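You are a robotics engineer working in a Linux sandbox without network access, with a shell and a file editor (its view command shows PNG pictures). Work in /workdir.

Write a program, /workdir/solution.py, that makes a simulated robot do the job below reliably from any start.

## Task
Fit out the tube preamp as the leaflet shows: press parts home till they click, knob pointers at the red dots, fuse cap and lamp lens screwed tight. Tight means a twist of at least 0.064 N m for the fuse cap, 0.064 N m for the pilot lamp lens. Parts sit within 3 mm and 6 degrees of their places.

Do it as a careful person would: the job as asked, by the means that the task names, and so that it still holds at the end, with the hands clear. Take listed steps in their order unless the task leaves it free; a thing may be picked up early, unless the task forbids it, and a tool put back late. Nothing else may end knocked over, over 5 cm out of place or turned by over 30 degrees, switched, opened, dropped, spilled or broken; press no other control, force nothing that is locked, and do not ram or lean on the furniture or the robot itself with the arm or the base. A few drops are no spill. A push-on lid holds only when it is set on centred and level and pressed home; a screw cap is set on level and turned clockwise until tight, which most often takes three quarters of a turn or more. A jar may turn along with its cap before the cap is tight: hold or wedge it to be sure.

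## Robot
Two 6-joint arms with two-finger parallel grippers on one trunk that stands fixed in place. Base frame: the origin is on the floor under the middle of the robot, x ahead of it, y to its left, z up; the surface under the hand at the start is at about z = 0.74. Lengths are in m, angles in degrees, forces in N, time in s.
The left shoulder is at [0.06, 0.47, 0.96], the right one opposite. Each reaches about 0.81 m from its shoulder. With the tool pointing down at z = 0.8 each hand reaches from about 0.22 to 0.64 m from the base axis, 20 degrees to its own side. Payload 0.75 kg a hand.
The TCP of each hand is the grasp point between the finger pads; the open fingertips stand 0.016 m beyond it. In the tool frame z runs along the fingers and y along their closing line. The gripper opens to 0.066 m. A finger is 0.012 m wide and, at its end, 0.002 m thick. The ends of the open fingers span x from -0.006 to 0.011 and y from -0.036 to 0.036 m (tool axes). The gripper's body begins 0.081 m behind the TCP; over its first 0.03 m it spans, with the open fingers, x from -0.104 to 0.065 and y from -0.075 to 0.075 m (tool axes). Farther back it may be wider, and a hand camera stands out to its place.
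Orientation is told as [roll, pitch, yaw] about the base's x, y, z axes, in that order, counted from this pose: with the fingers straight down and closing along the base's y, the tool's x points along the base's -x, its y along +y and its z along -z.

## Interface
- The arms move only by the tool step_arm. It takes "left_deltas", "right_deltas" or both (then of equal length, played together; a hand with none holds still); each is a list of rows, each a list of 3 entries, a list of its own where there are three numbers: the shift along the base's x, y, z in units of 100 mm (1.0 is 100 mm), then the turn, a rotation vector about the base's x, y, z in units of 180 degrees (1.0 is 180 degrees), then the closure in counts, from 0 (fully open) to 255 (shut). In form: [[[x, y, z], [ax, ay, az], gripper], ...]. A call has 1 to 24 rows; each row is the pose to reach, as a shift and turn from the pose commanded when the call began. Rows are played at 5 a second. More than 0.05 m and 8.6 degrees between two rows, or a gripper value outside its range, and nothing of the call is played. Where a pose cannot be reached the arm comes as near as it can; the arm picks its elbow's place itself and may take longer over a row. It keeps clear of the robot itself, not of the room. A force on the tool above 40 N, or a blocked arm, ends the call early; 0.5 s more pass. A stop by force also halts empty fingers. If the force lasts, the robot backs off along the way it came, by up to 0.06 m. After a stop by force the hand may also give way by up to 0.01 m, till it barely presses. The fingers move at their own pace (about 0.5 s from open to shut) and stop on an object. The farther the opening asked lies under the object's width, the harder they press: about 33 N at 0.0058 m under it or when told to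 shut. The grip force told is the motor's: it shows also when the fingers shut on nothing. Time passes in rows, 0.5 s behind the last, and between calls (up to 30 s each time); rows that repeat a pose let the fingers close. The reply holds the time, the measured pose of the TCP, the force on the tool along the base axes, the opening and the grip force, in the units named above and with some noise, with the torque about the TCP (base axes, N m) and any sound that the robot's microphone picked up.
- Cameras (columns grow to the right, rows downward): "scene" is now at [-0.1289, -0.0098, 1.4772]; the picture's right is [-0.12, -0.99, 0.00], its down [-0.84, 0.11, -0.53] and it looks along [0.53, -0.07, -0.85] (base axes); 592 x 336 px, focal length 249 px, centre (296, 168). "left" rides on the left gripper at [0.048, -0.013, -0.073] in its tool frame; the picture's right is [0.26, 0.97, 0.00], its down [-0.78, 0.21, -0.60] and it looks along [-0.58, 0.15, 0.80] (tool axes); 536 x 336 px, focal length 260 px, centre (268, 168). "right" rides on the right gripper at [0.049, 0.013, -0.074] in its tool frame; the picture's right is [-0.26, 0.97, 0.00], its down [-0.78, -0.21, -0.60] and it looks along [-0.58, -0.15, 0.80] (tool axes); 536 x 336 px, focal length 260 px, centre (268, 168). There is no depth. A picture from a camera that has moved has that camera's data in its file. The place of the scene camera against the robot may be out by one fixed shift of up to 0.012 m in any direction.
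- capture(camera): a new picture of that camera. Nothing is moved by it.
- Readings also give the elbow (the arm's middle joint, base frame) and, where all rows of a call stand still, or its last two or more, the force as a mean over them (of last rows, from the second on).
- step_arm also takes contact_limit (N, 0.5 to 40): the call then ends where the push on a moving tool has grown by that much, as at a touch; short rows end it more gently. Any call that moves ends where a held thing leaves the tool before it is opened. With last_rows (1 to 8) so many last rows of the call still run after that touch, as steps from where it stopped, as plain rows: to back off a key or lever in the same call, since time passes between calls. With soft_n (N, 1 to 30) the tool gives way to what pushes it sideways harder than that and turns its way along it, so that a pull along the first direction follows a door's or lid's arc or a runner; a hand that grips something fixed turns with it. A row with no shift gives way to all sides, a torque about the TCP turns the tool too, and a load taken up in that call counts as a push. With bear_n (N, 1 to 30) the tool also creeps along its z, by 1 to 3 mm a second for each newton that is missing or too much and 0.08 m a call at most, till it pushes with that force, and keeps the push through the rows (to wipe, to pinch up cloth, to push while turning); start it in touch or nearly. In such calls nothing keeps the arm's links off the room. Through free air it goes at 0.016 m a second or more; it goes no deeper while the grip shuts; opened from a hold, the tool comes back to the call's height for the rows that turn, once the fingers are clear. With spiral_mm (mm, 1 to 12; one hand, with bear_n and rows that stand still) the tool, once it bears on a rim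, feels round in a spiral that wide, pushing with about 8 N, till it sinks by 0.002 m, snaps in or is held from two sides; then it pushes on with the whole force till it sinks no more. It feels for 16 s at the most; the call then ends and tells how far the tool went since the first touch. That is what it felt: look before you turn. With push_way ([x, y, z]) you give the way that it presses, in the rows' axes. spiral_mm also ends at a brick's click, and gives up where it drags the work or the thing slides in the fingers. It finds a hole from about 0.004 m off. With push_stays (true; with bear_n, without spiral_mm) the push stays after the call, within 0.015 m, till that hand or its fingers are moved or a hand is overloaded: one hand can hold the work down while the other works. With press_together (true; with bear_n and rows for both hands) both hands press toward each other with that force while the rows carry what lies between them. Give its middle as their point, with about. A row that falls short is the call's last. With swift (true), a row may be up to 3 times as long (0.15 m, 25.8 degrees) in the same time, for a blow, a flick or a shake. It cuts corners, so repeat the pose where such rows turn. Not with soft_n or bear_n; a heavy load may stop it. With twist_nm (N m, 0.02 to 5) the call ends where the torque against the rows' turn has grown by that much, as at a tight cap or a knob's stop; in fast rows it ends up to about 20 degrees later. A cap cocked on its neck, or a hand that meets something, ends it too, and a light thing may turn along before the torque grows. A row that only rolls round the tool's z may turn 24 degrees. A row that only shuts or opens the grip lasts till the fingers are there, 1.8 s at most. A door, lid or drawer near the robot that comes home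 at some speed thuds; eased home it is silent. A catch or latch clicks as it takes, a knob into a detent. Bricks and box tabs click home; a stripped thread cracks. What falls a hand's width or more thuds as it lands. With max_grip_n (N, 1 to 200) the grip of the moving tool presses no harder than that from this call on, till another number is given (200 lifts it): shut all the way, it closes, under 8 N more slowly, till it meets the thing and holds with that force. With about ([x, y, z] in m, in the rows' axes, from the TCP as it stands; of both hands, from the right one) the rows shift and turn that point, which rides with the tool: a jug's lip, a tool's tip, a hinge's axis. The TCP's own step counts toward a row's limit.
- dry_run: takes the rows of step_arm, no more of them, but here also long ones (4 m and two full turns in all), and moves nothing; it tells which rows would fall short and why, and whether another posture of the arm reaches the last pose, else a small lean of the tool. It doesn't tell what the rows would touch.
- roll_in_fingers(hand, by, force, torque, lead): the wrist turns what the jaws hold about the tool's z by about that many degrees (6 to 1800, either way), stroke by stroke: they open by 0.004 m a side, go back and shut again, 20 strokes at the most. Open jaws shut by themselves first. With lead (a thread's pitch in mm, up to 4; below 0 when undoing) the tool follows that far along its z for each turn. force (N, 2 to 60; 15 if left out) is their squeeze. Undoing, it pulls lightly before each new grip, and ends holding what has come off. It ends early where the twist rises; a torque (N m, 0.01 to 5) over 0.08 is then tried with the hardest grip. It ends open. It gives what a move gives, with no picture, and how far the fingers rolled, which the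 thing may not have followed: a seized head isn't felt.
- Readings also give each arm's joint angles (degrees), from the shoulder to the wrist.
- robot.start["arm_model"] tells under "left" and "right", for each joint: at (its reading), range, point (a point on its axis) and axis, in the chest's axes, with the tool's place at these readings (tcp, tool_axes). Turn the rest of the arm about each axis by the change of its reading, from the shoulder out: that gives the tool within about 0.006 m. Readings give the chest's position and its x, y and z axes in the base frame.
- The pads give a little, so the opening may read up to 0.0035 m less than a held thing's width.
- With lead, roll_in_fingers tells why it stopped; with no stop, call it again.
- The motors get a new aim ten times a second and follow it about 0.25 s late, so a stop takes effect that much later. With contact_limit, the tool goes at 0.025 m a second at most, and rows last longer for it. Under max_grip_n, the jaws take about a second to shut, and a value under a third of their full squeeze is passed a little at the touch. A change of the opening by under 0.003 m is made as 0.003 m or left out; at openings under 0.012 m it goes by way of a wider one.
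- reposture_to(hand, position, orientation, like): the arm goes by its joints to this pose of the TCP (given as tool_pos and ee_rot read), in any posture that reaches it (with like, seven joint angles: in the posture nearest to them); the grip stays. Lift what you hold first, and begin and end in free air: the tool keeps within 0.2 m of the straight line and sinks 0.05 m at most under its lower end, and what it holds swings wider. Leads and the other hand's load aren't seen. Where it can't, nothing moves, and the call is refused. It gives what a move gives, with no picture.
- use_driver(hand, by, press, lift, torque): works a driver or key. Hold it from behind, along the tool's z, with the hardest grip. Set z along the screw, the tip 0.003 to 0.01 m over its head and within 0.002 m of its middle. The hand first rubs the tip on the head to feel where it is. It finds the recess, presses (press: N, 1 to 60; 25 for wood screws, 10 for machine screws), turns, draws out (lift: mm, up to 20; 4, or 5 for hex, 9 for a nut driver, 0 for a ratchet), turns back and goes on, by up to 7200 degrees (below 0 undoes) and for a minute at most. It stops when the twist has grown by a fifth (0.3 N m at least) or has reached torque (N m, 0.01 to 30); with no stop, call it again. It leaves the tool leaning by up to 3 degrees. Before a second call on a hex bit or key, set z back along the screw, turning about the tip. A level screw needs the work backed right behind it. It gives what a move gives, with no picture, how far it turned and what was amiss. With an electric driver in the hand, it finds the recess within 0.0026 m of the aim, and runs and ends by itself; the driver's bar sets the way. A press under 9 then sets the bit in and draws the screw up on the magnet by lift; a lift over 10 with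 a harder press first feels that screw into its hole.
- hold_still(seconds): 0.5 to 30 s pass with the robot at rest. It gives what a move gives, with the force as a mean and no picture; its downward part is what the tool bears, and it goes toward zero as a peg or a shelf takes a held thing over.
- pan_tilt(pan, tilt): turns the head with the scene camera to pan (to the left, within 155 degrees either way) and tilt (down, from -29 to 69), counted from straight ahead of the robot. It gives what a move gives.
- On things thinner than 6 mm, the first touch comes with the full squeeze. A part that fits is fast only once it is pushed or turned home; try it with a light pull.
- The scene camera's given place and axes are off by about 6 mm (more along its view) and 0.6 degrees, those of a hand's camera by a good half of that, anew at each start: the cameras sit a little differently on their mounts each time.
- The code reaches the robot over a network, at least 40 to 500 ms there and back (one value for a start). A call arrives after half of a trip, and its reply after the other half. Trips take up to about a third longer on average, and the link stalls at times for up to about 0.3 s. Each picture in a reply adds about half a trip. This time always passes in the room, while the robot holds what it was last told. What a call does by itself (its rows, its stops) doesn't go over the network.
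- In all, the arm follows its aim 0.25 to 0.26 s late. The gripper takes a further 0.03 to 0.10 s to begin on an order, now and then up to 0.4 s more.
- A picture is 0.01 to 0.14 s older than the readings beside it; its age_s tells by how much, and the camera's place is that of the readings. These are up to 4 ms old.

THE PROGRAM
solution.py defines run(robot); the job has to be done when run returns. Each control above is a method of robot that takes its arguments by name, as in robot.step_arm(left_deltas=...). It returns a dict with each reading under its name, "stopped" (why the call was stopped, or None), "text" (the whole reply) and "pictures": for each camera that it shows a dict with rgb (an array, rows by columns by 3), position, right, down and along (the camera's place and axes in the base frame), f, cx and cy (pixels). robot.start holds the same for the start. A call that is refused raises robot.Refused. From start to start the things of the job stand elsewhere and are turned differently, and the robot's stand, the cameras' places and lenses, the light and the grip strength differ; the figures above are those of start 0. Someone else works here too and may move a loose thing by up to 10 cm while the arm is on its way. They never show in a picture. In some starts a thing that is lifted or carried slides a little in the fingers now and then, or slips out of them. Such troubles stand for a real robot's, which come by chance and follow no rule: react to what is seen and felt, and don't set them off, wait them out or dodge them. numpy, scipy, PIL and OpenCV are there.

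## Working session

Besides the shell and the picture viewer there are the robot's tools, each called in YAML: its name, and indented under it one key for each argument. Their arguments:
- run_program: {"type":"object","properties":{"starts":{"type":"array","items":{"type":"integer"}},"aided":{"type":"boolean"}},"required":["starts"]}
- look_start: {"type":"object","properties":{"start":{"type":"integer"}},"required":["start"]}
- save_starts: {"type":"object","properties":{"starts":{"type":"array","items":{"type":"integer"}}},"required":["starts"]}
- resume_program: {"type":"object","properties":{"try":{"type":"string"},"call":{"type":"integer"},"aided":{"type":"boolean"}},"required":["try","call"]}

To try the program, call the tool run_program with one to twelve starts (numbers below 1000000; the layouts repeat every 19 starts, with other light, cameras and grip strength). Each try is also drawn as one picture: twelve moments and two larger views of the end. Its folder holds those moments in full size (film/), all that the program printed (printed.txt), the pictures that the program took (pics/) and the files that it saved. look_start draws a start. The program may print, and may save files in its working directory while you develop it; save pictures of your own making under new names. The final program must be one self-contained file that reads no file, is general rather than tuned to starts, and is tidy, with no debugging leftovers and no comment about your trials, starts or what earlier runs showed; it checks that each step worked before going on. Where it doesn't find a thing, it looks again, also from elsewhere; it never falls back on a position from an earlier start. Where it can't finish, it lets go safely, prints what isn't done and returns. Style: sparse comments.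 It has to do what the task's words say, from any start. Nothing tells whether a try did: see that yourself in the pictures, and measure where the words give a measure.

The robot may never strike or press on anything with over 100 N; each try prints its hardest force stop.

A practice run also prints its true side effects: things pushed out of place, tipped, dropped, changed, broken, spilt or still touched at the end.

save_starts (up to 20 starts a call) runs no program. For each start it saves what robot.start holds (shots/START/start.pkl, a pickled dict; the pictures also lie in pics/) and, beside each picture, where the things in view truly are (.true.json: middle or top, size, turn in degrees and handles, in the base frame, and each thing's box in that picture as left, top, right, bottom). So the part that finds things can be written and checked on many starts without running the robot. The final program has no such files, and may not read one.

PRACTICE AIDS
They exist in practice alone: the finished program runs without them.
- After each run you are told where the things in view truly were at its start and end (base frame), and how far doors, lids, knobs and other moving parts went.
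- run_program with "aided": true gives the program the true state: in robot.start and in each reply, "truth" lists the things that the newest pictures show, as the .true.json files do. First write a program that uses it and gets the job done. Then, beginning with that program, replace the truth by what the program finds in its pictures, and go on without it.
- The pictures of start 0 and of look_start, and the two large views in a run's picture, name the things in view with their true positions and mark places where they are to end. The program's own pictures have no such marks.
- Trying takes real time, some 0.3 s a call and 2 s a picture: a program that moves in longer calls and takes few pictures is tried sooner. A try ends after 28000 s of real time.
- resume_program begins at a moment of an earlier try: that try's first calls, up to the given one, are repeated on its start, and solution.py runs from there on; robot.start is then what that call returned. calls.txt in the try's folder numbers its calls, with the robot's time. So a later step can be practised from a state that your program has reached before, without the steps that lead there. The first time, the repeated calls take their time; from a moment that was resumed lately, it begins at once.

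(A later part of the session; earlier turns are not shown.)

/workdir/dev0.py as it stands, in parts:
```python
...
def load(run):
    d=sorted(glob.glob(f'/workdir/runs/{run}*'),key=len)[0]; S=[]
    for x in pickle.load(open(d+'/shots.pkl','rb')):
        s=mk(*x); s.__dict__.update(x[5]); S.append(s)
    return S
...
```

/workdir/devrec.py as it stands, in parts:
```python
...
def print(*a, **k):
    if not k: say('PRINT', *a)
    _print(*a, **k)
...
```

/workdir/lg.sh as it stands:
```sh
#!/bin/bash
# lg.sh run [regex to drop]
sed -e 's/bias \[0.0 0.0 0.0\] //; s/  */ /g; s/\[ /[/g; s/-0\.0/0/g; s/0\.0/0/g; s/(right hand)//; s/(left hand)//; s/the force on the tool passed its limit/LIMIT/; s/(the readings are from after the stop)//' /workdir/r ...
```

run_program:
  starts: [22,27,32,33,34,35,36,37,38,39,40,42]
  aided: true

```text
start 22: the program ran to its end; ended at 3138 s after 1539 calls; force stops 1, the hardest at 40 N; side effects: none; picture: runs/021_start22/film.png
truly, at the start (base frame, m): preamp chassis middle [0.539, 0.056, 0.808], turned -88.0 degrees; small vacuum tube middle [0.489, 0.354, 0.788], turned -88.0 degrees; tube shield middle [0.697, -0.153, 0.783], turned -88.0 degrees; small vacuum tube middle [0.491, 0.289, 0.788], turned -88.0 degrees; tube shield middle [0.699, -0.213, 0.783], turned -88.0 degrees; small vacuum tube middle [0.549, 0.357, 0.788], turned -88.0 degrees; tube shield middle [0.635, -0.156, 0.783], turned -88.0 degrees; small vacuum tube middle [0.551, 0.292, 0.788], turned -88.0 degrees; tube shield middle [0.637, -0.216, 0.783], turned -88.0 degrees; input transformer middle [0.618, 0.364, 0.788], turned -88.0 degrees; input transformer middle [0.621, 0.289, 0.788], turned -88.0 degrees; large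 rectifier tube middle [0.683, 0.329, 0.8], turned -88.0 degrees; gain knob middle [0.562, -0.158, 0.761], turned -88.0 degrees; level knob middle [0.564, -0.218, 0.761], turned -88.0 degrees; gain knob middle [0.497, -0.161, 0.761], turned -88.0 degrees; level knob middle [0.499, -0.221, 0.761], turned -88.0 degrees
truly, at the end (base frame, m): preamp chassis middle [0.54, 0.056, 0.808], turned -88.0 degrees; tube shield middle [0.303, 0.006, 0.753], turned -14.0 degrees; tube shield middle [0.539, 0.134, 0.834], turned -28.0 degrees; tube shield middle [0.541, 0.084, 0.834], turned -76.0 degrees; small vacuum tube middle [0.537, 0.184, 0.832], turned -121.0 degrees; tube shield middle [0.543, 0.034, 0.834], turned -43.0 degrees; input transformer middle [0.6, 0.108, 0.833], turned -88.0 degrees; input transformer middle [0.598, 0.173, 0.833], turned -88.0 degrees; large rectifier tube middle [0.603, 0.036, 0.844], turned -87.0 degrees; gain knob middle [0.562, -0.158, 0.761], turned -88.0 degrees; level knob middle [0.479, 0.024, 0.814], turned -87.0 degrees; gain knob middle [0.412, -0.095, 0.749], turned -88.0 degrees; level knob middle [0.359, 0.001, 0.749], turned -88.0 degrees; fuse cap middle [0.487, -0.077, 0.826], turned -71.0 degrees; pilot lamp lens middle [0.485, -0.029, 0.815], turned -63.0 degrees; tube preamp work board middle [0.585, 0.058, 0.753], turned -88.0 degrees
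V1: a place is out of reach for the right arm
GAVE UP no tube shield could be fitted at V1
FUSE: the arm met something on its way
GAIN 1: a gain knob is no longer where it was
GAVE UP no gain knob could be fitted at GAIN 1
GAVE UP no level knob could be fitted at LEVEL 1
GAVE UP no gain knob could be fitted at GAIN 2
end at 3138 s

start 27: the program ran to its end; ended at 1161 s after 653 calls; force stops 0; side effects: none; picture: runs/021_start27/film.png
truly, at the start (base frame, m): preamp chassis middle [0.515, 0.029, 0.808], turned -90.0 degrees; small vacuum tube middle [0.476, 0.329, 0.788], turned -90.0 degrees; tube shield middle [0.665, -0.187, 0.783], turned -90.0 degrees; small vacuum tube middle [0.476, 0.264, 0.788], turned -90.0 degrees; tube shield middle [0.664, -0.247, 0.783], turned -90.0 degrees; small vacuum tube middle [0.536, 0.329, 0.788], turned -90.0 degrees; tube shield middle [0.603, -0.187, 0.783], turned -90.0 degrees; small vacuum tube middle [0.536, 0.264, 0.788], turned -90.0 degrees; tube shield middle [0.602, -0.247, 0.783], turned -90.0 degrees; input transformer middle [0.606, 0.333, 0.788], turned -90.0 degrees; input transformer middle [0.606, 0.258, 0.788], turned -90.0 degrees; large rectifier tube middle [0.669, 0.296, 0.8], turned -90.0 degrees; gain knob middle [0.53, -0.186, 0.761], turned -90.0 degrees; level knob middle [0.529, -0.246, 0.761], turned -90.0 degrees; gain knob middle [0.465, -0.186, 0.761], turned -90.0 degrees; level knob middle [0.464, -0.246, 0.761], turned -90.0 degrees
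truly, at the end (base frame, m): preamp chassis middle [0.515, 0.029, 0.808], turned -90.0 degrees; tube shield middle [0.517, 0.157, 0.834], turned -57.0 degrees; tube shield middle [0.517, 0.107, 0.834], turned -38.0 degrees; tube shield middle [0.517, 0.057, 0.834], turned -69.0 degrees; tube shield middle [0.517, 0.007, 0.834], turned -63.0 degrees; input transformer middle [0.577, 0.079, 0.833], turned -91.0 degrees; input transformer middle [0.577, 0.144, 0.833], turned -91.0 degrees; large rectifier tube middle [0.577, 0.007, 0.844], turned -91.0 degrees; gain knob middle [0.453, 0.049, 0.814], turned -91.0 degrees; level knob middle [0.453, -0.001, 0.814], turned -90.0 degrees; gain knob middle [0.453, 0.157, 0.814], turned -89.0 degrees; level knob middle [0.453, 0.107, 0.814], turned -89.0 degrees; fuse cap middle [0.457, -0.102, 0.826], turned -67.0 degrees; pilot lamp lens middle [0.457, -0.054, 0.815], turned -63.0 degrees; tube preamp work board middle [0.56, 0.029, 0.753], turned -90.0 degrees
end at 1161 s

start 32: the program ran to its end; ended at 1190 s after 639 calls; force stops 0; side effects: none; picture: runs/021_start32/film.png
truly, at the start (base frame, m): preamp chassis middle [0.529, 0.05, 0.808], turned -90.0 degrees; ceramic fuse middle [0.479, -0.285, 0.768], turned -90.0 degrees; small vacuum tube middle [0.489, 0.35, 0.788], turned -90.0 degrees; tube shield middle [0.679, -0.165, 0.783], turned -90.0 degrees; small vacuum tube middle [0.489, 0.285, 0.788], turned -90.0 degrees; tube shield middle [0.679, -0.225, 0.783], turned -90.0 degrees; small vacuum tube middle [0.549, 0.35, 0.788], turned -90.0 degrees; tube shield middle [0.617, -0.165, 0.783], turned -90.0 degrees; small vacuum tube middle [0.549, 0.285, 0.788],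 turned -90.0 degrees; tube shield middle [0.617, -0.225, 0.783], turned -90.0 degrees; input transformer middle [0.619, 0.355, 0.788], turned -90.0 degrees; input transformer middle [0.619, 0.28, 0.788], turned -90.0 degrees; large rectifier tube middle [0.682, 0.318, 0.8], turned -90.0 degrees; gain knob middle [0.544, -0.165, 0.761], turned -90.0 degrees; level knob middle [0.544, -0.225, 0.761], turned -90.0 degrees; gain knob middle [0.479, -0.165, 0.761], turned -90.0 degrees
truly, at the end (base frame, m): preamp chassis middle [0.529, 0.05, 0.808], turned -90.0 degrees; tube shield middle [0.531, 0.178, 0.834], turned -53.0 degrees; tube shield middle [0.531, 0.128, 0.834], turned -30.0 degrees; tube shield middle [0.531, 0.078, 0.834], turned -71.0 degrees; tube shield middle [0.531, 0.028, 0.834], turned -66.0 degrees; input transformer middle [0.591, 0.1, 0.833], turned -90.0 degrees; input transformer middle [0.591, 0.165, 0.833], turned -90.0 degrees; large rectifier tube middle [0.591, 0.028, 0.844], turned -89.0 degrees; gain knob middle [0.467, 0.07, 0.814], turned -89.0 degrees; level knob middle [0.467, 0.02, 0.814], turned -91.0 degrees; gain knob middle [0.467, 0.178, 0.814], turned -90.0 degrees; level knob middle [0.467, 0.128, 0.814], turned -89.0 degrees; fuse cap middle [0.471, -0.081, 0.826], turned -66.0 degrees; pilot lamp lens middle [0.471, -0.033, 0.815], turned -63.0 degrees; tube preamp work board middle [0.574, 0.05, 0.753], turned -90.0 degrees
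end at 1190 s

start 33: the program ran to its end; ended at 1223 s after 596 calls; force stops 0; side effects: none; picture: runs/021_start33/film.png
truly, at the start (base frame, m): preamp chassis middle [0.529, 0.05, 0.808], turned -90.0 degrees; small vacuum tube middle [0.489, 0.35, 0.788], turned -90.0 degrees; tube shield middle [0.679, -0.165, 0.783], turned -90.0 degrees; small vacuum tube middle [0.489, 0.285, 0.788], turned -90.0 degrees; tube shield middle [0.679, -0.225, 0.783], turned -90.0 degrees; small vacuum tube middle [0.549, 0.35, 0.788], turned -90.0 degrees; tube shield middle [0.617, -0.165, 0.783], turned -90.0 degrees; small vacuum tube middle [0.549, 0.285, 0.788], turned -90.0 degrees; tube shield middle [0.617, -0.225, 0.783], turned -90.0 degrees; input transformer middle [0.619, 0.355, 0.788], turned -90.0 degrees; input transformer middle [0.619, 0.28, 0.788], turned -90.0 degrees; large rectifier tube middle [0.682, 0.318, 0.8], turned -90.0 degrees; gain knob middle [0.544, -0.165, 0.761], turned -90.0 degrees; level knob middle [0.544, -0.225, 0.761], turned -90.0 degrees; gain knob middle [0.479, -0.165, 0.761], turned -90.0 degrees; level knob middle [0.479, -0.225, 0.761], turned -90.0 degrees
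truly, at the end (base frame, m): preamp chassis middle [0.53, 0.051, 0.808], turned -90.0 degrees; tube shield middle [0.532, 0.179, 0.834], turned -55.0 degrees; tube shield middle [0.532, 0.129, 0.834], turned -26.0 degrees; tube shield middle [0.532, 0.079, 0.834], turned -70.0 degrees; tube shield middle [0.532, 0.029, 0.834], turned -53.0 degrees; input transformer middle [0.592, 0.101, 0.833], turned -90.0 degrees; input transformer middle [0.592, 0.166, 0.833], turned -91.0 degrees; large rectifier tube middle [0.592, 0.029, 0.844], turned -90.0 degrees; gain knob middle [0.468, 0.071, 0.814], turned -89.0 degrees; level knob middle [0.468, 0.021, 0.814], turned -89.0 degrees; gain knob middle [0.468, 0.179, 0.814], turned -89.0 degrees; level knob middle [0.468, 0.129, 0.814], turned -89.0 degrees; fuse cap middle [0.472, -0.08, 0.827], turned 59.0 degrees; pilot lamp lens middle [0.472, -0.032, 0.815], turned -62.0 degrees; tube preamp work board middle [0.575, 0.051, 0.753], turned -90.0 degrees
end at 1222 s

start 34: the program ran to its end; ended at 1395 s after 699 calls; force stops 0; side effects: none; picture: runs/021_start34/film.png
truly, at the start (base frame, m): preamp chassis middle [0.523, 0.064, 0.808], turned -91.0 degrees; small vacuum tube middle [0.487, 0.365, 0.788], turned -91.0 degrees; tube shield middle [0.67, -0.153, 0.783], turned -91.0 degrees; small vacuum tube middle [0.486, 0.3, 0.788], turned -91.0 degrees; tube shield middle [0.669, -0.213, 0.783], turned -91.0 degrees; small vacuum tube middle [0.547, 0.364, 0.788], turned -91.0 degrees; tube shield middle [0.608, -0.152, 0.783], turned -91.0 degrees; small vacuum tube middle [0.546, 0.299, 0.788], turned -91.0 degrees; tube shield middle [0.607, -0.212, 0.783], turned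 -91.0 degrees; input transformer middle [0.617, 0.368, 0.788], turned -91.0 degrees; input transformer middle [0.616, 0.293, 0.788], turned -91.0 degrees; large rectifier tube middle [0.68, 0.33, 0.8], turned -91.0 degrees; gain knob middle [0.535, -0.151, 0.761], turned -91.0 degrees; level knob middle [0.534, -0.211, 0.761], turned -91.0 degrees; gain knob middle [0.47, -0.15, 0.761], turned -91.0 degrees; level knob middle [0.469, -0.21, 0.761], turned -91.0 degrees
truly, at the end (base frame, m): preamp chassis middle [0.523, 0.064, 0.808], turned -91.0 degrees; tube shield middle [0.527, 0.192, 0.834], turned -49.0 degrees; tube shield middle [0.526, 0.142, 0.834], turned -25.0 degrees; tube shield middle [0.525, 0.092, 0.834], turned -69.0 degrees; tube shield middle [0.524, 0.042, 0.834], turned -50.0 degrees; input transformer middle [0.585, 0.113, 0.833], turned -91.0 degrees; input transformer middle [0.586, 0.178, 0.833], turned -90.0 degrees; large rectifier tube middle [0.584, 0.041, 0.844], turned -91.0 degrees; gain knob middle [0.461, 0.085, 0.814], turned -90.0 degrees; level knob middle [0.46, 0.035, 0.814], turned -91.0 degrees; gain knob middle [0.463, 0.193, 0.814], turned -91.0 degrees; level knob middle [0.462, 0.143, 0.814], turned -90.0 degrees; fuse cap middle [0.463, -0.066, 0.826], turned -63.0 degrees; pilot lamp lens middle [0.464, -0.018, 0.815], turned -62.0 degrees; tube preamp work board middle [0.568, 0.064, 0.753], turned -91.0 degrees
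end at 1394 s

start 35: the program ran to its end; ended at 1416 s after 713 calls; force stops 0; side effects: none; picture: runs/021_start35/film.png
truly, at the start (base frame, m): preamp chassis middle [0.529, 0.05, 0.808], turned -90.0 degrees; small vacuum tube middle [0.489, 0.35, 0.788], turned -90.0 degrees; tube shield middle [0.679, -0.165, 0.783], turned -90.0 degrees; small vacuum tube middle [0.489, 0.285, 0.788], turned -90.0 degrees; tube shield middle [0.679, -0.225, 0.783], turned -90.0 degrees; small vacuum tube middle [0.549, 0.35, 0.788], turned -90.0 degrees; tube shield middle [0.617, -0.165, 0.783], turned -90.0 degrees; small vacuum tube middle [0.549, 0.285, 0.788], turned -90.0 degrees; tube shield middle [0.617, -0.225, 0.783], turned -90.0 degrees; input transformer middle [0.619, 0.355, 0.788], turned -90.0 degrees; input transformer middle [0.619, 0.28, 0.788], turned -90.0 degrees; large rectifier tube middle [0.682, 0.318, 0.8], turned -90.0 degrees; gain knob middle [0.544, -0.165, 0.761], turned -90.0 degrees; level knob middle [0.544, -0.225, 0.761], turned -90.0 degrees; gain knob middle [0.479, -0.165, 0.761], turned -90.0 degrees; level knob middle [0.479, -0.225, 0.761], turned -90.0 degrees
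truly, at the end (base frame, m): preamp chassis middle [0.529, 0.051, 0.808], turned -90.0 degrees; tube shield middle [0.531, 0.179, 0.834], turned -53.0 degrees; tube shield middle [0.531, 0.129, 0.834], turned -26.0 degrees; tube shield middle [0.531, 0.079, 0.834], turned -77.0 degrees; tube shield middle [0.531, 0.029, 0.834], turned -35.0 degrees; input transformer middle [0.591, 0.1, 0.833], turned -90.0 degrees; input transformer middle [0.591, 0.165, 0.833], turned -91.0 degrees; large rectifier tube middle [0.591, 0.028, 0.844], turned -91.0 degrees; gain knob middle [0.467, 0.071, 0.814], turned -90.0 degrees; level knob middle [0.467, 0.021, 0.814], turned -89.0 degrees; gain knob middle [0.467, 0.179, 0.814], turned -90.0 degrees; level knob middle [0.467, 0.129, 0.814], turned -89.0 degrees; fuse cap middle [0.47, -0.08, 0.826], turned -67.0 degrees; pilot lamp lens middle [0.47, -0.032, 0.815], turned -42.0 degrees; tube preamp work board middle [0.574, 0.051, 0.753], turned -90.0 degrees
V4: a tube shield is no longer where it was
V4: a tube shield is no longer where it was
POWER: a lamp lens is no longer where it was
end at 1415 s

start 36: the program ran to its end; ended at 1234 s after 674 calls; force stops 1, the hardest at 40 N; side effects: none; picture: runs/021_start36/film.png
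truly, at the start (base frame, m): preamp chassis middle [0.52, 0.058, 0.808], turned -88.0 degrees; small vacuum tube middle [0.47, 0.357, 0.788], turned -88.0 degrees; tube shield middle [0.677, -0.152, 0.783], turned -88.0 degrees; small vacuum tube middle [0.472, 0.292, 0.788], turned -88.0 degrees; tube shield middle [0.679, -0.212, 0.783], turned -88.0 degrees; small vacuum tube middle [0.53, 0.359, 0.788], turned -88.0 degrees; tube shield middle [0.615, -0.154, 0.783], turned -88.0 degrees; small vacuum tube middle [0.532, 0.294, 0.788], turned -88.0 degrees; tube shield middle [0.617, -0.214, 0.783], turned -88.0 degrees; input transformer middle [0.6, 0.366, 0.788], turned -88.0 degrees; input transformer middle [0.602, 0.291, 0.788], turned -88.0 degrees; large rectifier tube middle [0.664, 0.331, 0.8], turned -88.0 degrees; gain knob middle [0.542, -0.156, 0.761], turned -88.0 degrees; level knob middle [0.544, -0.216, 0.761], turned -88.0 degrees; gain knob middle [0.477, -0.158, 0.761], turned -88.0 degrees; level knob middle [0.479, -0.218, 0.761], turned -88.0 degrees
truly, at the end (base frame, m): preamp chassis middle [0.519, 0.058, 0.808], turned -88.0 degrees; tube shield middle [0.517, 0.186, 0.834], turned -47.0 degrees; tube shield middle [0.519, 0.136, 0.834], turned -30.0 degrees; tube shield middle [0.52, 0.086, 0.834], turned -78.0 degrees; tube shield middle [0.522, 0.036, 0.834], turned -46.0 degrees; input transformer middle [0.58, 0.11, 0.833], turned -88.0 degrees; input transformer middle [0.578, 0.175, 0.833], turned -88.0 degrees; large rectifier tube middle [0.582, 0.038, 0.844], turned -89.0 degrees; gain knob middle [0.457, 0.076, 0.814], turned -87.0 degrees; level knob middle [0.458, 0.026, 0.814], turned -88.0 degrees; gain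 knob middle [0.453, 0.184, 0.814], turned -87.0 degrees; level knob middle [0.455, 0.134, 0.814], turned -87.0 degrees; fuse cap middle [0.465, -0.075, 0.826], turned -62.0 degrees; pilot lamp lens middle [0.464, -0.027, 0.815], turned -61.0 degrees; tube preamp work board middle [0.565, 0.06, 0.753], turned -88.0 degrees
end at 1234 s

start 37: the program ran to its end; ended at 1448 s after 653 calls; force stops 0; side effects: none; picture: runs/021_start37/film.png
truly, at the start (base frame, m): preamp chassis middle [0.539, 0.055, 0.808], turned -89.0 degrees; small vacuum tube middle [0.496, 0.355, 0.788], turned -89.0 degrees; tube shield middle [0.691, -0.158, 0.783], turned -89.0 degrees; small vacuum tube middle [0.497, 0.29, 0.788], turned -89.0 degrees; tube shield middle [0.692, -0.218, 0.783], turned -89.0 degrees; small vacuum tube middle [0.556, 0.356, 0.788], turned -89.0 degrees; tube shield middle [0.629, -0.159, 0.783], turned -89.0 degrees; small vacuum tube middle [0.557, 0.291, 0.788], turned -89.0 degrees; tube shield middle [0.63, -0.219, 0.783], turned -89.0 degrees; input transformer middle [0.626, 0.361, 0.788], turned -89.0 degrees; input transformer middle [0.627, 0.286, 0.788], turned -89.0 degrees; large rectifier tube middle [0.69, 0.325, 0.8], turned -89.0 degrees; gain knob middle [0.556, -0.159, 0.761], turned -89.0 degrees; level knob middle [0.557, -0.219, 0.761], turned -89.0 degrees; gain knob middle [0.491, -0.16, 0.761], turned -89.0 degrees; level knob middle [0.492, -0.22, 0.761], turned -89.0 degrees
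truly, at the end (base frame, m): preamp chassis middle [0.538, 0.055, 0.808], turned -90.0 degrees; tube shield middle [0.539, 0.183, 0.834], turned -53.0 degrees; tube shield middle [0.54, 0.133, 0.834], turned -26.0 degrees; tube shield middle [0.54, 0.083, 0.834], turned -61.0 degrees; tube shield middle [0.54, 0.033, 0.834], turned -53.0 degrees; input transformer middle [0.6, 0.106, 0.833], turned -90.0 degrees; input transformer middle [0.6, 0.171, 0.833], turned -90.0 degrees; large rectifier tube middle [0.6, 0.034, 0.844], turned -83.0 degrees; gain knob middle [0.476, 0.075, 0.814], turned -88.0 degrees; level knob middle [0.477, 0.025, 0.814], turned -90.0 degrees; gain knob middle [0.475, 0.183, 0.814], turned -88.0 degrees; level knob middle [0.476, 0.133, 0.814], turned -89.0 degrees; fuse cap middle [0.481, -0.076, 0.826], turned -65.0 degrees; pilot lamp lens middle [0.481, -0.028, 0.815], turned -63.0 degrees; tube preamp work board middle [0.584, 0.056, 0.753], turned -89.0 degrees
V4: a tube shield is no longer where it was
end at 1447 s

start 38: the program ran to its end; ended at 1194 s after 625 calls; force stops 0; side effects: none; picture: runs/021_start38/film.png
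truly, at the start (base frame, m): preamp chassis middle [0.519, 0.061, 0.808], turned -91.0 degrees; ceramic fuse middle [0.464, -0.274, 0.768], turned -91.0 degrees; small vacuum tube middle [0.484, 0.361, 0.788], turned -91.0 degrees; tube shield middle [0.666, -0.157, 0.783], turned -91.0 degrees; small vacuum tube middle [0.483, 0.296, 0.788], turned -91.0 degrees; tube shield middle [0.665, -0.217, 0.783], turned -91.0 degrees; small vacuum tube middle [0.544, 0.36, 0.788], turned -91.0 degrees; tube shield middle [0.604, -0.156, 0.783], turned -91.0 degrees; small vacuum tube middle [0.543, 0.295, 0.788], turned -91.0 degrees; tube shield middle [0.603, -0.216, 0.783], turned -91.0 degrees; input transformer middle [0.614, 0.364, 0.788], turned -91.0 degrees; input transformer middle [0.613, 0.289, 0.788], turned -91.0 degrees; large rectifier tube middle [0.676, 0.326, 0.8], turned -91.0 degrees; gain knob middle [0.531, -0.155, 0.761], turned -91.0 degrees; level knob middle [0.53, -0.215, 0.761], turned -91.0 degrees; gain knob middle [0.466, -0.154, 0.761], turned -91.0 degrees
truly, at the end (base frame, m): preamp chassis middle [0.519, 0.061, 0.808], turned -91.0 degrees; tube shield middle [0.523, 0.189, 0.834], turned -70.0 degrees; tube shield middle [0.522, 0.139, 0.834], turned -38.0 degrees; tube shield middle [0.522, 0.089, 0.834], turned -66.0 degrees; tube shield middle [0.521, 0.039, 0.834], turned -43.0 degrees; input transformer middle [0.582, 0.11, 0.833], turned -91.0 degrees; input transformer middle [0.583, 0.175, 0.833], turned -91.0 degrees; large rectifier tube middle [0.581, 0.038, 0.844], turned -91.0 degrees; gain knob middle [0.457, 0.082, 0.814], turned -90.0 degrees; level knob middle [0.457, 0.032, 0.814], turned -89.0 degrees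; gain knob middle [0.459, 0.19, 0.814], turned -90.0 degrees; level knob middle [0.458, 0.14, 0.814], turned -90.0 degrees; fuse cap middle [0.459, -0.069, 0.826], turned -65.0 degrees; pilot lamp lens middle [0.46, -0.021, 0.815], turned -61.0 degrees; tube preamp work board middle [0.564, 0.06, 0.753], turned -91.0 degrees
end at 1194 s

start 39: the program ran to its end; ended at 1167 s after 639 calls; force stops 0; side effects: none; picture: runs/021_start39/film.png
truly, at the start (base frame, m): preamp chassis middle [0.525, 0.053, 0.808], turned -90.0 degrees; small vacuum tube middle [0.487, 0.354, 0.788], turned -90.0 degrees; tube shield middle [0.674, -0.162, 0.783], turned -90.0 degrees; small vacuum tube middle [0.486, 0.289, 0.788], turned -90.0 degrees; tube shield middle [0.674, -0.222, 0.783], turned -90.0 degrees; small vacuum tube middle [0.547, 0.353, 0.788], turned -90.0 degrees; tube shield middle [0.612, -0.162, 0.783], turned -90.0 degrees; small vacuum tube middle [0.546, 0.288, 0.788], turned -90.0 degrees; tube shield middle [0.612, -0.222, 0.783], turned -90.0 degrees; input transformer middle [0.617, 0.358, 0.788], turned -90.0 degrees; input transformer middle [0.616, 0.283, 0.788], turned -90.0 degrees; large rectifier tube middle [0.68, 0.32, 0.8], turned -90.0 degrees; gain knob middle [0.539, -0.162, 0.761], turned -90.0 degrees; level knob middle [0.539, -0.222, 0.761], turned -90.0 degrees; gain knob middle [0.474, -0.161, 0.761], turned -90.0 degrees; level knob middle [0.474, -0.221, 0.761], turned -90.0 degrees
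truly, at the end (base frame, m): preamp chassis middle [0.525, 0.053, 0.808], turned -90.0 degrees; tube shield middle [0.527, 0.181, 0.834], turned -52.0 degrees; tube shield middle [0.527, 0.131, 0.834], turned -25.0 degrees; tube shield middle [0.527, 0.081, 0.834], turned -70.0 degrees; tube shield middle [0.526, 0.031, 0.834], turned -54.0 degrees; input transformer middle [0.587, 0.103, 0.833], turned -90.0 degrees; input transformer middle [0.587, 0.168, 0.833], turned -91.0 degrees; large rectifier tube middle [0.586, 0.031, 0.844], turned -90.0 degrees; gain knob middle [0.463, 0.074, 0.814], turned -90.0 degrees; level knob middle [0.462, 0.024, 0.814], turned -91.0 degrees; gain knob middle [0.464, 0.182, 0.814], turned -90.0 degrees; level knob middle [0.463, 0.132, 0.814], turned -90.0 degrees; fuse cap middle [0.466, -0.077, 0.826], turned -66.0 degrees; pilot lamp lens middle [0.466, -0.029, 0.815], turned -63.0 degrees; tube preamp work board middle [0.57, 0.053, 0.753], turned -90.0 degrees
GAIN 2: a gain knob is no longer where it was
end at 1167 s

start 40: the program ran to its end; ended at 1393 s after 675 calls; force stops 0; side effects: none; picture: runs/021_start40/film.png
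truly, at the start (base frame, m): preamp chassis middle [0.529, 0.05, 0.808], turned -90.0 degrees; small vacuum tube middle [0.489, 0.35, 0.788], turned -90.0 degrees; tube shield middle [0.679, -0.165, 0.783], turned -90.0 degrees; small vacuum tube middle [0.489, 0.285, 0.788], turned -90.0 degrees; tube shield middle [0.679, -0.225, 0.783], turned -90.0 degrees; small vacuum tube middle [0.549, 0.35, 0.788], turned -90.0 degrees; tube shield middle [0.617, -0.165, 0.783], turned -90.0 degrees; small vacuum tube middle [0.549, 0.285, 0.788], turned -90.0 degrees; tube shield middle [0.617, -0.225, 0.783], turned -90.0 degrees; input transformer middle [0.619, 0.355, 0.788], turned -90.0 degrees; input transformer middle [0.619, 0.28, 0.788], turned -90.0 degrees; large rectifier tube middle [0.682, 0.318, 0.8], turned -90.0 degrees; gain knob middle [0.544, -0.165, 0.761], turned -90.0 degrees; level knob middle [0.544, -0.225, 0.761], turned -90.0 degrees; gain knob middle [0.479, -0.165, 0.761], turned -90.0 degrees; level knob middle [0.479, -0.225, 0.761], turned -90.0 degrees
truly, at the end (base frame, m): preamp chassis middle [0.529, 0.051, 0.808], turned -90.0 degrees; tube shield middle [0.531, 0.179, 0.834], turned -54.0 degrees; tube shield middle [0.531, 0.129, 0.834], turned -35.0 degrees; tube shield middle [0.531, 0.079, 0.834], turned -70.0 degrees; tube shield middle [0.531, 0.029, 0.834], turned -54.0 degrees; input transformer middle [0.591, 0.101, 0.833], turned -90.0 degrees; input transformer middle [0.591, 0.166, 0.833], turned -90.0 degrees; large rectifier tube middle [0.591, 0.029, 0.844], turned -90.0 degrees; gain knob middle [0.467, 0.071, 0.814], turned -89.0 degrees; level knob middle [0.467, 0.021, 0.814], turned -89.0 degrees; gain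 knob middle [0.467, 0.179, 0.814], turned -87.0 degrees; level knob middle [0.467, 0.129, 0.814], turned -90.0 degrees; fuse cap middle [0.471, -0.08, 0.826], turned -73.0 degrees; pilot lamp lens middle [0.471, -0.032, 0.815], turned -74.0 degrees; tube preamp work board middle [0.574, 0.05, 0.753], turned -90.0 degrees
V4: a tube shield is no longer where it was
POWER: a lamp lens is no longer where it was
end at 1392 s

start 42: the program ran to its end; ended at 1354 s after 748 calls; force stops 0; side effects: none; picture: runs/021_start42/film.png
truly, at the start (base frame, m): preamp chassis middle [0.525, 0.057, 0.808], turned -87.0 degrees; small vacuum tube middle [0.471, 0.355, 0.788], turned -87.0 degrees; tube shield middle [0.685, -0.151, 0.783], turned -87.0 degrees; small vacuum tube middle [0.474, 0.29, 0.788], turned -87.0 degrees; tube shield middle [0.688, -0.211, 0.783], turned -87.0 degrees; small vacuum tube middle [0.531, 0.358, 0.788], turned -87.0 degrees; tube shield middle [0.623, -0.154, 0.783], turned -87.0 degrees; small vacuum tube middle [0.534, 0.293, 0.788], turned -87.0 degrees; tube shield middle [0.626, -0.214, 0.783], turned -87.0 degrees; input transformer middle [0.6, 0.366, 0.788], turned -87.0 degrees; input transformer middle [0.604, 0.291, 0.788], turned -87.0 degrees; large rectifier tube middle [0.665, 0.332, 0.8], turned -87.0 degrees; gain knob middle [0.55, -0.157, 0.761], turned -87.0 degrees; level knob middle [0.553, -0.217, 0.761], turned -87.0 degrees; gain knob middle [0.485, -0.16, 0.761], turned -87.0 degrees; level knob middle [0.488, -0.22, 0.761], turned -87.0 degrees
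truly, at the end (base frame, m): preamp chassis middle [0.524, 0.057, 0.808], turned -87.0 degrees; tube shield middle [0.521, 0.185, 0.834], turned -43.0 degrees; tube shield middle [0.523, 0.135, 0.834], turned -29.0 degrees; tube shield middle [0.525, 0.085, 0.834], turned -62.0 degrees; tube shield middle [0.527, 0.035, 0.834], turned -56.0 degrees; input transformer middle [0.584, 0.109, 0.833], turned -85.0 degrees; input transformer middle [0.581, 0.174, 0.833], turned -87.0 degrees; large rectifier tube middle [0.587, 0.037, 0.844], turned -86.0 degrees; gain knob middle [0.461, 0.074, 0.814], turned -87.0 degrees; level knob middle [0.464, 0.024, 0.814], turned -87.0 degrees; gain knob middle [0.457, 0.182, 0.814], turned -87.0 degrees; level knob middle [0.459, 0.132, 0.814], turned -88.0 degrees; fuse cap middle [0.472, -0.077, 0.826], turned -65.0 degrees; pilot lamp lens middle [0.47, -0.029, 0.815], turned -61.0 degrees; tube preamp work board middle [0.57, 0.059, 0.753], turned -87.0 degrees
V4: a tube shield is no longer where it was
V4: a tube shield is no longer where it was
V4: a tube shield is no longer where it was
V4: a tube shield is no longer where it was
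end at 1354 s
```

```bash
cd /workdir; grep -n "shiel V1" runs/021_start22/log.txt | head -5; ./lg.sh 021_start22 "zzz" 190 | grep -A75 -m1 "shiel V1"
```

```text
236: 617 shiel V1:    wall 1160
237: 623 shiel V1:    relay right [ 146 -217   -8] h40 t36 [-188  -54  -20] h57 t36
238: 627 shiel V1:pre locate 1.40 [-1.4 -1.5  0.6] yaw 0 | err [-2.0 -1.1  1.1] yaw 0 tilt 0
239: 631 shiel V1:at  locate 1.27 [ 0.2  0.2 -0.1] yaw 0 | err [-1.8 -0.9  1.0] yaw 0 tilt 0
240: 631 shiel V1:at  grasp error [-0.7 -0.2 -0.3]
 617 shiel V1: wall 1160
 623 shiel V1: relay right [146 -217 -8] h40 t36 [-188 -54 -20] h57 t36
 627 shiel V1:pre locate 1.40 [-1.4 -1.5 0.6] yaw 0 | err [-2.0 -1.1 1.1] yaw 0 tilt 0
 631 shiel V1:at locate 1.27 [0.2 0.2 -0.1] yaw 0 | err [-1.8 -0.9 1.0] yaw 0 tilt 0
 631 shiel V1:at grasp error [-0.7 -0.2 -0.3]
 633 shiel V1:shut width 25.1
 633 shiel V1:shut load 1.14 1.05 moved [0.5 1.9 5.3] tilt 5 yaw -0 | err [-1.5 -1.1 -0.4] yaw 0 tilt 0
 644 shiel V1:high load 1.15 1.05 moved [-2.1 -1.2 -1.1] tilt 1 yaw 17 | err [-2.8 0.7 1.1] yaw 16 tilt 5
 647 shiel V1:down lowered [3.3 0.7 1.9] tilt 2.0 F [-3.1 -3.9 10.5]
 649 shiel V1:down PRINT V1: a place is out of reach for the right arm
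 651 shiel V1:down >> right hand out of reach, approached as far as the arm can: row 4 (row 4: the arm can't take that pose from this posture; short by 012 m and 4.0 degrees)
 651 shiel V1: wall 1213
 653 shiel V1: >> right hand out of reach, approached as far as the arm can: row 5 (row 5: the arm can't take that pose from this posture; short by 028 m and 4.0 degrees)
 653 shiel V1: move left [-182 -49 -18] h-50 t0 [2 128 68] h-33 t0
 656 shiel V1:pre >> left hand out of reach, approached as far as the arm can: row 10 (row 10: the arm would meet the other arm; short by 005 m and 0 degrees)
 656 shiel V1:pre locate 1.09 [3.4 1.3 0.8] yaw 16 | err [-0.5 0.8 1.3] yaw 15 tilt 0
 662 shiel V1:at locate 1.01 [-0.2 0 0.4] yaw 16 | err [-0.6 0.8 1.7] yaw 15 tilt 0
 662 shiel V1:at grasp error [22.1 17.9 44.1]
 670 shiel V1:at locate 0.98 [0 0.1 0.4] yaw 16 | err [-0.6 1.0 2.1] yaw 15 tilt 0
 670 shiel V1:at grasp error [22.3 18.0 44.5]
 679 shiel V1:at locate 0.99 [0 0.1 0.4] yaw 16 | err [-0.7 1.0 2.5] yaw 15 tilt 0
 679 shiel V1:at grasp error [22.9 17.9 43.9]
 688 shiel V1:at locate 1.00 [-0.1 0 0.2] yaw 16 | err [-0.7 1.0 2.7] yaw 15 tilt 0
 688 shiel V1:at grasp error [21.6 19.3 44.4]
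 690 shiel V1: wall 1267
 690 shiel V1: move left [-179 -48 -16] h-50 t0 [2 128 68] h-33 t0
 693 shiel V1:pre locate 1.09 [0.3 0 0.1] yaw 16 | err [-0.4 1.1 2.7] yaw 15 tilt 0
 699 shiel V1:at locate 0.99 [-0.1 -0.1 0] yaw 16 | err [-0.6 1.0 2.7] yaw 15 tilt 0
 699 shiel V1:at grasp error [23.0 18.6 45.3]
 707 shiel V1:at locate 1.02 [0.1 0 -0.2] yaw 16 | err [-0.5 1.0 2.6] yaw 15 tilt 0
 707 shiel V1:at grasp error [23.1 18.2 44.6]
 716 shiel V1:at locate 0.99 [-0.1 -0.1 -0.1] yaw 16 | err [-0.6 0.9 2.5] yaw 15 tilt 0
 716 shiel V1:at grasp error [21.7 19.2 44.5]
 725 shiel V1:at locate 1.00 [0 0 0] yaw 16 | err [-0.7 0.9 2.5] yaw 15 tilt 0
 725 shiel V1:at grasp error [22.1 19.5 44.0]
 727 shiel V1: wall 1316
 727 shiel V1: move left [-178 -48 -16] h-50 t0 [2 128 68] h-33 t0
 730 shiel V1:pre locate 0.98 [0.3 0 -0.4] yaw 16 | err [-0.3 0.9 2.1] yaw 15 tilt 0
 736 shiel V1:at locate 1.01 [-0.2 -0.2 0] yaw 16 | err [-0.6 0.7 2.1] yaw 15 tilt 0
 736 shiel V1:at grasp error [23.6 17.1 44.7]
 744 shiel V1:at locate 0.95 [0 0.1 0.1] yaw 16 | err [-0.5 0.8 2.2] yaw 15 tilt 0
 744 shiel V1:at grasp error [22.4 18.6 44.5]
 753 shiel V1:at locate 0.96 [0 0 0] yaw 16 | err [-0.5 0.8 2.1] yaw 15 tilt 0
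 753 shiel V1:at grasp error [22.2 18.5 44.4]
 762 shiel V1:at locate 0.97 [-0.1 0 0.3] yaw 16 | err [-0.6 0.8 2.5] yaw 15 tilt 0
 762 shiel V1:at grasp error [22.5 18.2 44.6]
 764 shiel V1: wall 1364
 764 shiel V1: move left [-178 -48 -16] h-50 t0 [2 128 68] h-33 t0
 766 shiel V1:pre locate 0.98 [0.1 0.2 0.5] yaw 16 | err [-0.5 1.1 3.0] yaw 15 tilt 0
 772 shiel V1:at locate 0.93 [-0.3 -0.1 -0.1] yaw 16 | err [-0.8 1.0 2.9] yaw 15 tilt 0
 772 shiel V1:at grasp error [22.0 18.7 45.1]
 781 shiel V1:at locate 0.94 [0.1 0.1 0.2] yaw 16 | err [-0.7 1.0 3.1] yaw 15 tilt 0
 781 shiel V1:at grasp error [23.3 18.1 44.6]
 789 shiel V1:at locate 0.96 [0.2 0 -0.3] yaw 16 | err [-0.6 1.0 2.8] yaw 15 tilt 0
 789 shiel V1:at grasp error [22.5 19.0 44.9]
 798 shiel V1:at locate 0.97 [-0.2 -0.1 0.2] yaw 16 | err [-0.7 1.0 3.0] yaw 15 tilt 0
 798 shiel V1:at grasp error [21.6 18.9 44.0]
 801 shiel V1: wall 1402
 801 shiel V1: move left [-179 -48 -15] h-50 t0 [2 128 68] h-33 t0
 803 shiel V1:pre locate 1.03 [0.2 0.2 0.4] yaw 16 | err [-0.5 1.1 3.4] yaw 15 tilt 0
 808 shiel V1:at locate 0.96 [-0.1 0 -0.1] yaw 16 | err [-0.6 1.1 3.3] yaw 15 tilt 0
 808 shiel V1:at grasp error [22.8 18.2 44.6]
 817 shiel V1:at locate 0.98 [-0.1 -0.1 -0.3] yaw 16 | err [-0.7 1.0 3.0] yaw 15 tilt 0
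 817 shiel V1:at grasp error [22.5 19.2 44.7]
 826 shiel V1:at locate 0.99 [0 0 0.1] yaw 16 | err [-0.7 1.0 3.1] yaw 15 tilt 0
 826 shiel V1:at grasp error [22.1 18.7 44.6]
 835 shiel V1:at locate 0.94 [0.2 0 0] yaw 16 | err [-0.6 1.1 3.1] yaw 15 tilt 0
 835 shiel V1:at grasp error [23.0 18.8 43.7]
 837 shiel V1: wall 1443
 837 shiel V1: move left [-178 -48 -15] h-50 t0 [2 128 68] h-33 t0
 839 shiel V1:pre locate 1.03 [0.3 0 -0.6] yaw 16 | err [-0.3 1.1 2.5] yaw 15 tilt 0
 845 shiel V1:at locate 0.93 [-0.3 -0.1 0.2] yaw 16 | err [-0.6 1.0 2.6] yaw 15 tilt 0
 845 shiel V1:at grasp error [22.3 18.8 44.9]
 854 shiel V1:at locate 0.88 [-0.1 0 0.2] yaw 16 | err [-0.6 1.0 2.8] yaw 15 tilt 0
 854 shiel V1:at grasp error [23.0 18.0 44.8]
 863 shiel V1:at locate 0.85 [0 -0.1 -0.1] yaw 16 | err [-0.6 1.0 2.7] yaw 15 tilt 0
```

```bash
cd /workdir && ./lg.sh 021_start33 "zzz" 190 | grep "cap FUSE"; echo; ./lg.sh 021_start35 "zzz" 190 | grep "lens POWER"
```

```text
 906 cap FUSE: wall 1806
 906 cap FUSE: move right [15 -335 -27] h20 t0 [-58 -131 35] h44 t0
 911 cap FUSE:pre locate 1.39 [0.1 0.1 0.9] yaw 0 
 914 cap FUSE:at locate 1.48 [0.1 0 -0.6] yaw 0 
 914 cap FUSE:at grasp error [-0.5 0.5 -0.4]
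 916 cap FUSE:shut width 19.7
 916 cap FUSE:shut load 1.31 1.27 moved [0 0 0] tilt 0 yaw 0 
 923 cap FUSE:high load 1.15 1.06 moved [-0.2 0.1 -2.3] tilt 4 yaw 24 bias [-0.6 -0.1 -0.2] 
 928 cap FUSE:down lowered [-0.3 0.3 -5.3] tilt 0.2 F [-5.3 -5.3 2.5]
 928 cap FUSE:down load 1.25 1.19 moved [0 0.3 -1.0] tilt 1 yaw 24 bias [-0.6 -0.7 -0.2] 
 928 cap FUSE:down entered [-0.2 -0.3 3.4] F [-5.3 -5.3 2.5]
 931 cap FUSE:screw heading 104 tilt 0
 939 cap FUSE:screw start [-0.8 -0.9 0.5] [-0.9 -0.4 -0.4]
 941 cap FUSE:screw width 19.7
 947 cap FUSE:screw stroke [3.0 1.0 3.0] F [4.9 4.2 -3.6] w 19.7
 954 cap FUSE:screw start [-0.3 -0.2 -0.7] [-0.3 -0.2 -0.7]
 956 cap FUSE:screw width 19.7
 961 cap FUSE:screw stroke [3.0 -2.0 4.0] F [-1.4 0.1 -0.3] w 19.7
 968 cap FUSE:screw start [0.2 -0.5 -0.7] [0.2 -0.5 -0.7]
 970 cap FUSE:screw width 19.7
 975 cap FUSE:screw stroke [8.0 9.0 5.0] F [6.9 7.3 0.2] w 19.7
 982 cap FUSE:screw start [0.3 -0.3 -1.1] [0.3 -0.3 -1.1]
 984 cap FUSE:screw width 19.7
 989 cap FUSE:screw stroke [2.0 8.0 8.0] F [15.4 14.5 1.2] w 19.7
 996 cap FUSE:screw start [0.6 -0.3 -1.0] [0.6 -0.3 -1.0]
 998 cap FUSE:screw width 19.7
1003 cap FUSE:screw stroke [0 4.0 8.0] F [15.5 14.5 1.1] w 19.7
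1005 cap FUSE:screw inspect 0.58 [-0.9 1.0 1.5] yaw 0 
1008 cap FUSE:screw DONE

 809 lens POWER: wall 1419
 809 lens POWER: move right [88 -336 -31] h20 t4 [-58 -83 21] h47 t4
 814 lens POWER:pre locate 03 [0.2 -0.1 0] yaw 0 
 814 lens POWER:pre PRINT POWER: a lamp lens is no longer where it was
 816 lens POWER: wall 1427
 830 lens POWER:stock found 0.58 lamp lens [164.0 -302.0 -50]
 830 lens POWER:stock move right [161 -303 -32] h10 t24 [-60 -86 20] h57 t24
 834 lens POWER:pre locate 1.31 [-1.9 -1.2 1.1] yaw 0 
 837 lens POWER:at locate 1.11 [-0.1 0 0.1] yaw 0 
 837 lens POWER:at grasp error [0.5 2.0 0.9]
 839 lens POWER:shut width 19.0
 839 lens POWER:shut load 1.03 0.91 moved [0.2 -0.4 1.8] tilt 2 yaw 0 
 848 lens POWER:high load 0.87 0.79 moved [0 0 0] tilt 0 yaw 47 bias [0 0.6 0] 
 851 lens POWER:down lowered [0.5 0.2 -1.4] tilt 0.2 F [-6.3 -5.1 2.2]
 851 lens POWER:down load 1.27 1.09 moved [-0.8 0.6 0.6] tilt 1 yaw 48 bias [-0.3 0.5 0.4] 
 851 lens POWER:down entered [0.4 0.3 2.4] F [-6.3 -5.1 2.2]
 854 lens POWER:screw heading 107 tilt 4
 862 lens POWER:screw start [0.4 0.4 0.6] [0.6 0.7 2.0]
 863 lens POWER:screw width 19.4
 869 lens POWER:screw stroke [3.0 0 3.0] F [-14.3 -17.6 4.3] w 19.4
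 875 lens POWER:screw start [-0.4 -0.9 -0.7] [-0.4 -0.9 -0.7]
 877 lens POWER:screw width 19.4
 882 lens POWER:screw stroke [2.0 0 1.0] F [-16.6 -19.0 3.4] w 19.4
 888 lens POWER:screw start [0.1 -0.7 0.3] [0.1 -0.7 0.3]
 890 lens POWER:screw width 19.4
 895 lens POWER:screw stroke [-1.0 1.0 2.0] F [-5.8 -6.2 5.0] w 19.4
 901 lens POWER:screw start [-0.1 -0.1 -0.9] [-0.1 -0.1 -0.9]
 903 lens POWER:screw width 19.4
 908 lens POWER:screw stroke [2.0 3.0 2.0] F [-16.8 -19.9 3.5] w 19.4
 914 lens POWER:screw start [0.4 -1.0 -0.6] [0.4 -1.0 -0.6]
 916 lens POWER:screw width 19.4
 921 lens POWER:screw stroke [1.0 -2.0 1.0] F [-17.1 -18.9 3.2] w 19.4
 927 lens POWER:screw start [0.8 -0.6 0.5] [0.8 -0.6 0.5]
 929 lens POWER:screw width 19.4
 934 lens POWER:screw stroke [2.0 11.0 9.0] F [-16.2 -18.0 0.4] w 19.0
 940 lens POWER:screw start [-0.1 -0.7 -0.3] [-0.1 -0.7 -0.3]
 942 lens POWER:screw width 19.0
 948 lens POWER:screw stroke [-1.0 1.0 2.0] F [-9.4 -8.2 6.4] w 19.0
 954 lens POWER:screw start [0.2 -0.5 -0.5] [0.2 -0.5 -0.5]
 955 lens POWER:screw width 19.0
 960 lens POWER:screw stroke [1.0 4.0 7.0] F [-9.1 -9.1 5.1] w 19.0
 966 lens POWER:screw start [0.7 -0.2 -0.7] [0.7 -0.2 -0.7]
 968 lens POWER:screw width 19.0
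 974 lens POWER:screw stroke [4.0 2.0 6.0] F [-7.4 -9.8 3.3] w 19.0
 980 lens POWER:screw start [0.3 -1.1 -2.6] [0.3 -1.1 -2.6]
 981 lens POWER:screw width 19.0
 986 lens POWER:screw stroke [13.0 26.0 20] F [-14.2 -17.6 1.0] w 19.4
 999 lens POWER:screw start [-0.2 -1.2 -5.9] [-0.3 -1.1 -2.2]
1000 lens POWER:screw width 19.4
1006 lens POWER:screw stroke [12.0 34.0 24.0] F [0.5 0.2 5.7] w 19.4
1008 lens POWER:screw inspect 0.53 [1.8 -1.3 -1.9] yaw 0 
1010 lens POWER:screw DONE
```

```bash
cd /workdir && ./lg.sh 021_start37 "zzz" 190 | grep "recti"
```

```text
 91 trans INPUT2:stock found 0.52 rectifier [151.0 269.0 -43.0]
 161 recti RECTIF: wall 269
 161 recti RECTIF: move left [146 271 7] h-20 t40 [57 -20 51] h-20 t40
 166 recti RECTIF:pre locate 1.18 [0.3 0.6 -0.3] yaw 0 | err [-4.4 2.2 -0.3] yaw 0 tilt 0
 172 recti RECTIF:at locate 1.22 [-0.2 0 -0.5] yaw 0 | err [-4.6 2.2 -0.8] yaw 0 tilt 0
 172 recti RECTIF:at grasp error [0.8 -1.0 3.2]
 176 recti RECTIF:at locate 1.20 [0.4 -0.2 0] yaw 0 | err [-4.2 2.0 -0.8] yaw 0 tilt 0
 176 recti RECTIF:at grasp error [0.1 -0.9 -0.2]
 178 recti RECTIF:shut width 28.1
 178 recti RECTIF:shut load 1.40 1.22 moved [0.4 0.5 0.7] tilt 1 yaw 0 | err [-4.1 2.3 -0.9] yaw 0 tilt 0
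 187 recti RECTIF:high load 0.92 0.43 moved [5.1 7.0 0] tilt 1 yaw -1 | err [-0.2 0.5 1.7] yaw 5 tilt 2
 190 recti RECTIF:down lowered [0 -0.3 0.7] tilt 0.6 F [-9.8 9.4 7.0]
 192 recti RECTIF:down nudged [-2.6 1.5 2.7] F [-2.3 3.8 4.5]
 192 recti RECTIF:down load 1.27 1.25 moved [0 0 0] tilt 0 yaw 0 | err [-0.9 0.8 1.8] yaw 6 tilt 2
 192 recti RECTIF:down entered [-2.3 1.1 2.8] F [-2.3 3.8 4.5]
 195 recti RECTIF:down push 8 [53.9 -19.0 62.0] [-5.7 5.6 10.4]
 197 recti RECTIF:down >> heard: snap
 197 recti RECTIF:down push 14 [54.9 -19.1 61.2] [12.2 -11.0 18.3]
 199 recti RECTIF:after inspect 0.52 [-0.8 0.6 -1.2] yaw 0 | err [-0.4 0.6 -1.2] yaw 6 tilt 0
 202 recti RECTIF:after DONE
```

```bash
cd /workdir && python3 - <<'F'
import pickle,numpy as np
np.set_printoptions(precision=1,suppress=True,linewidth=200)
L=pickle.load(open('runs/021_start22/log.pkl','rb'))
for e in L:
    if 630<e['t']<660: print('%.0f'%e['t'],e['side'],e['tag'],len(e['aims']),'aim',np.degrees(e['aims'][-1]),'q',np.degrees(e['q']),e['tool'][:3,3]*1000)
s=pickle.load(open('shots/2/start.pkl','rb')); print(s['arm_model']['right']['range'])
F
grep -h "out of reach\|would meet" runs/02[01]_*/log.txt | cut -c1-200 | sort | uniq -c | sort -rn | head -20; grep -l "out of reach" runs/02[01]_*/log.txt
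```

```text
631 right shiel V1:at 7 aim [ 24.2  64.3  39.7  14.8  38.  -28.5] q [ 24.4  64.8  39.9  14.8  38.5 -28.7] [ 144.5 -218.2   -7.7]
633 right shiel V1:shut 1 aim [ 24.2  64.3  39.7  14.8  38.  -28.5] q [ 24.4  64.8  40.1  14.5  38.2 -28.2] [ 145.  -218.6   -8.2]
636 right shiel V1:lift 6 aim [ 24.2  60.8  39.4  14.   40.1 -27.3] q [ 24.3  62.7  41.4  14.6  39.2 -28. ] [ 142.5 -219.8    5.7]
644 right shiel V1:high 29 aim [ 59.5  33.3 104.6   2.   -3.2  -4.4] q [ 59.8  33.6 105.    3.6  -3.2  -5.8] [-192.4  -54.6   -2.4]
647 right shiel V1:down 8 aim [ 59.3  36.4 104.7   3.4  -6.9  -6. ] q [ 59.3  36.3 105.1   3.   -7.2  -5.5] [-186.6  -56.4  -20. ]
649 right shiel V1:down 3 aim [ 59.2  35.2 104.6   2.8  -7.3  -5.2] q [ 59.3  36.3 105.    3.   -7.1  -5.5] [-186.3  -56.1  -19.6]
651 right shiel V1:down 7 aim [  59.2   28.7  104.4  170.7   -5.9 -173.2] q [ 58.9  33.2 105.3  22.   -2.9 -24.7] [-187.2  -59.3   -0.2]
653 right shiel V1: 14 aim [ 30.8  -7.1 112.2  -1.3  53.3  -1.4] q [ 55.1  26.6 106.8  17.6  -1.3 -20.2] [-158.4  -78.1   48.9]
656 left shiel V1:pre 13 aim [57.7 49.8 52.9 -1.4 76.3  9.3] q [54.5 43.4 61.  -1.5 74.1  8. ] [-163.7  -20.3   61.5]
658 left shiel V1:at 4 aim [57.5 47.6 52.  -1.5 78.5  9.4] q [53.9 41.9 59.3 -1.4 76.8  8.3] [-158.6  -18.3   85.1]
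[[-175.0, 175.0], [-104.0, 70.0], [0.0, 0.0], [2.0, 178.0], [-175.0, 175.0], [-105.0, 126.0], [-175.0, 175.0]]
      1 1138 fuse FUSE:pre    >> right hand out of reach, approached as far as the arm can: row 6 (row 6: joint 2 at its end (1 is at the shoulder); short by 0.016 m and 2.0 degrees) / stopped in row 7 (right
      1  656 shiel V1:pre    >> left hand out of reach, approached as far as the arm can: row 10 (row 10: the arm would meet the other arm; short by 0.005 m and 0.0 degrees)
      1  653 shiel V1:       >> right hand out of reach, approached as far as the arm can: row 5 (row 5: the arm can't take that pose from this posture; short by 0.028 m and 4.0 degrees)
      1  651 shiel V1:down    >> right hand out of reach, approached as far as the arm can: row 4 (row 4: the arm can't take that pose from this posture; short by 0.012 m and 4.0 degrees)
      1  649 shiel V1:down PRINT V1: a place is out of reach for the right arm
runs/021_start22/log.txt
```

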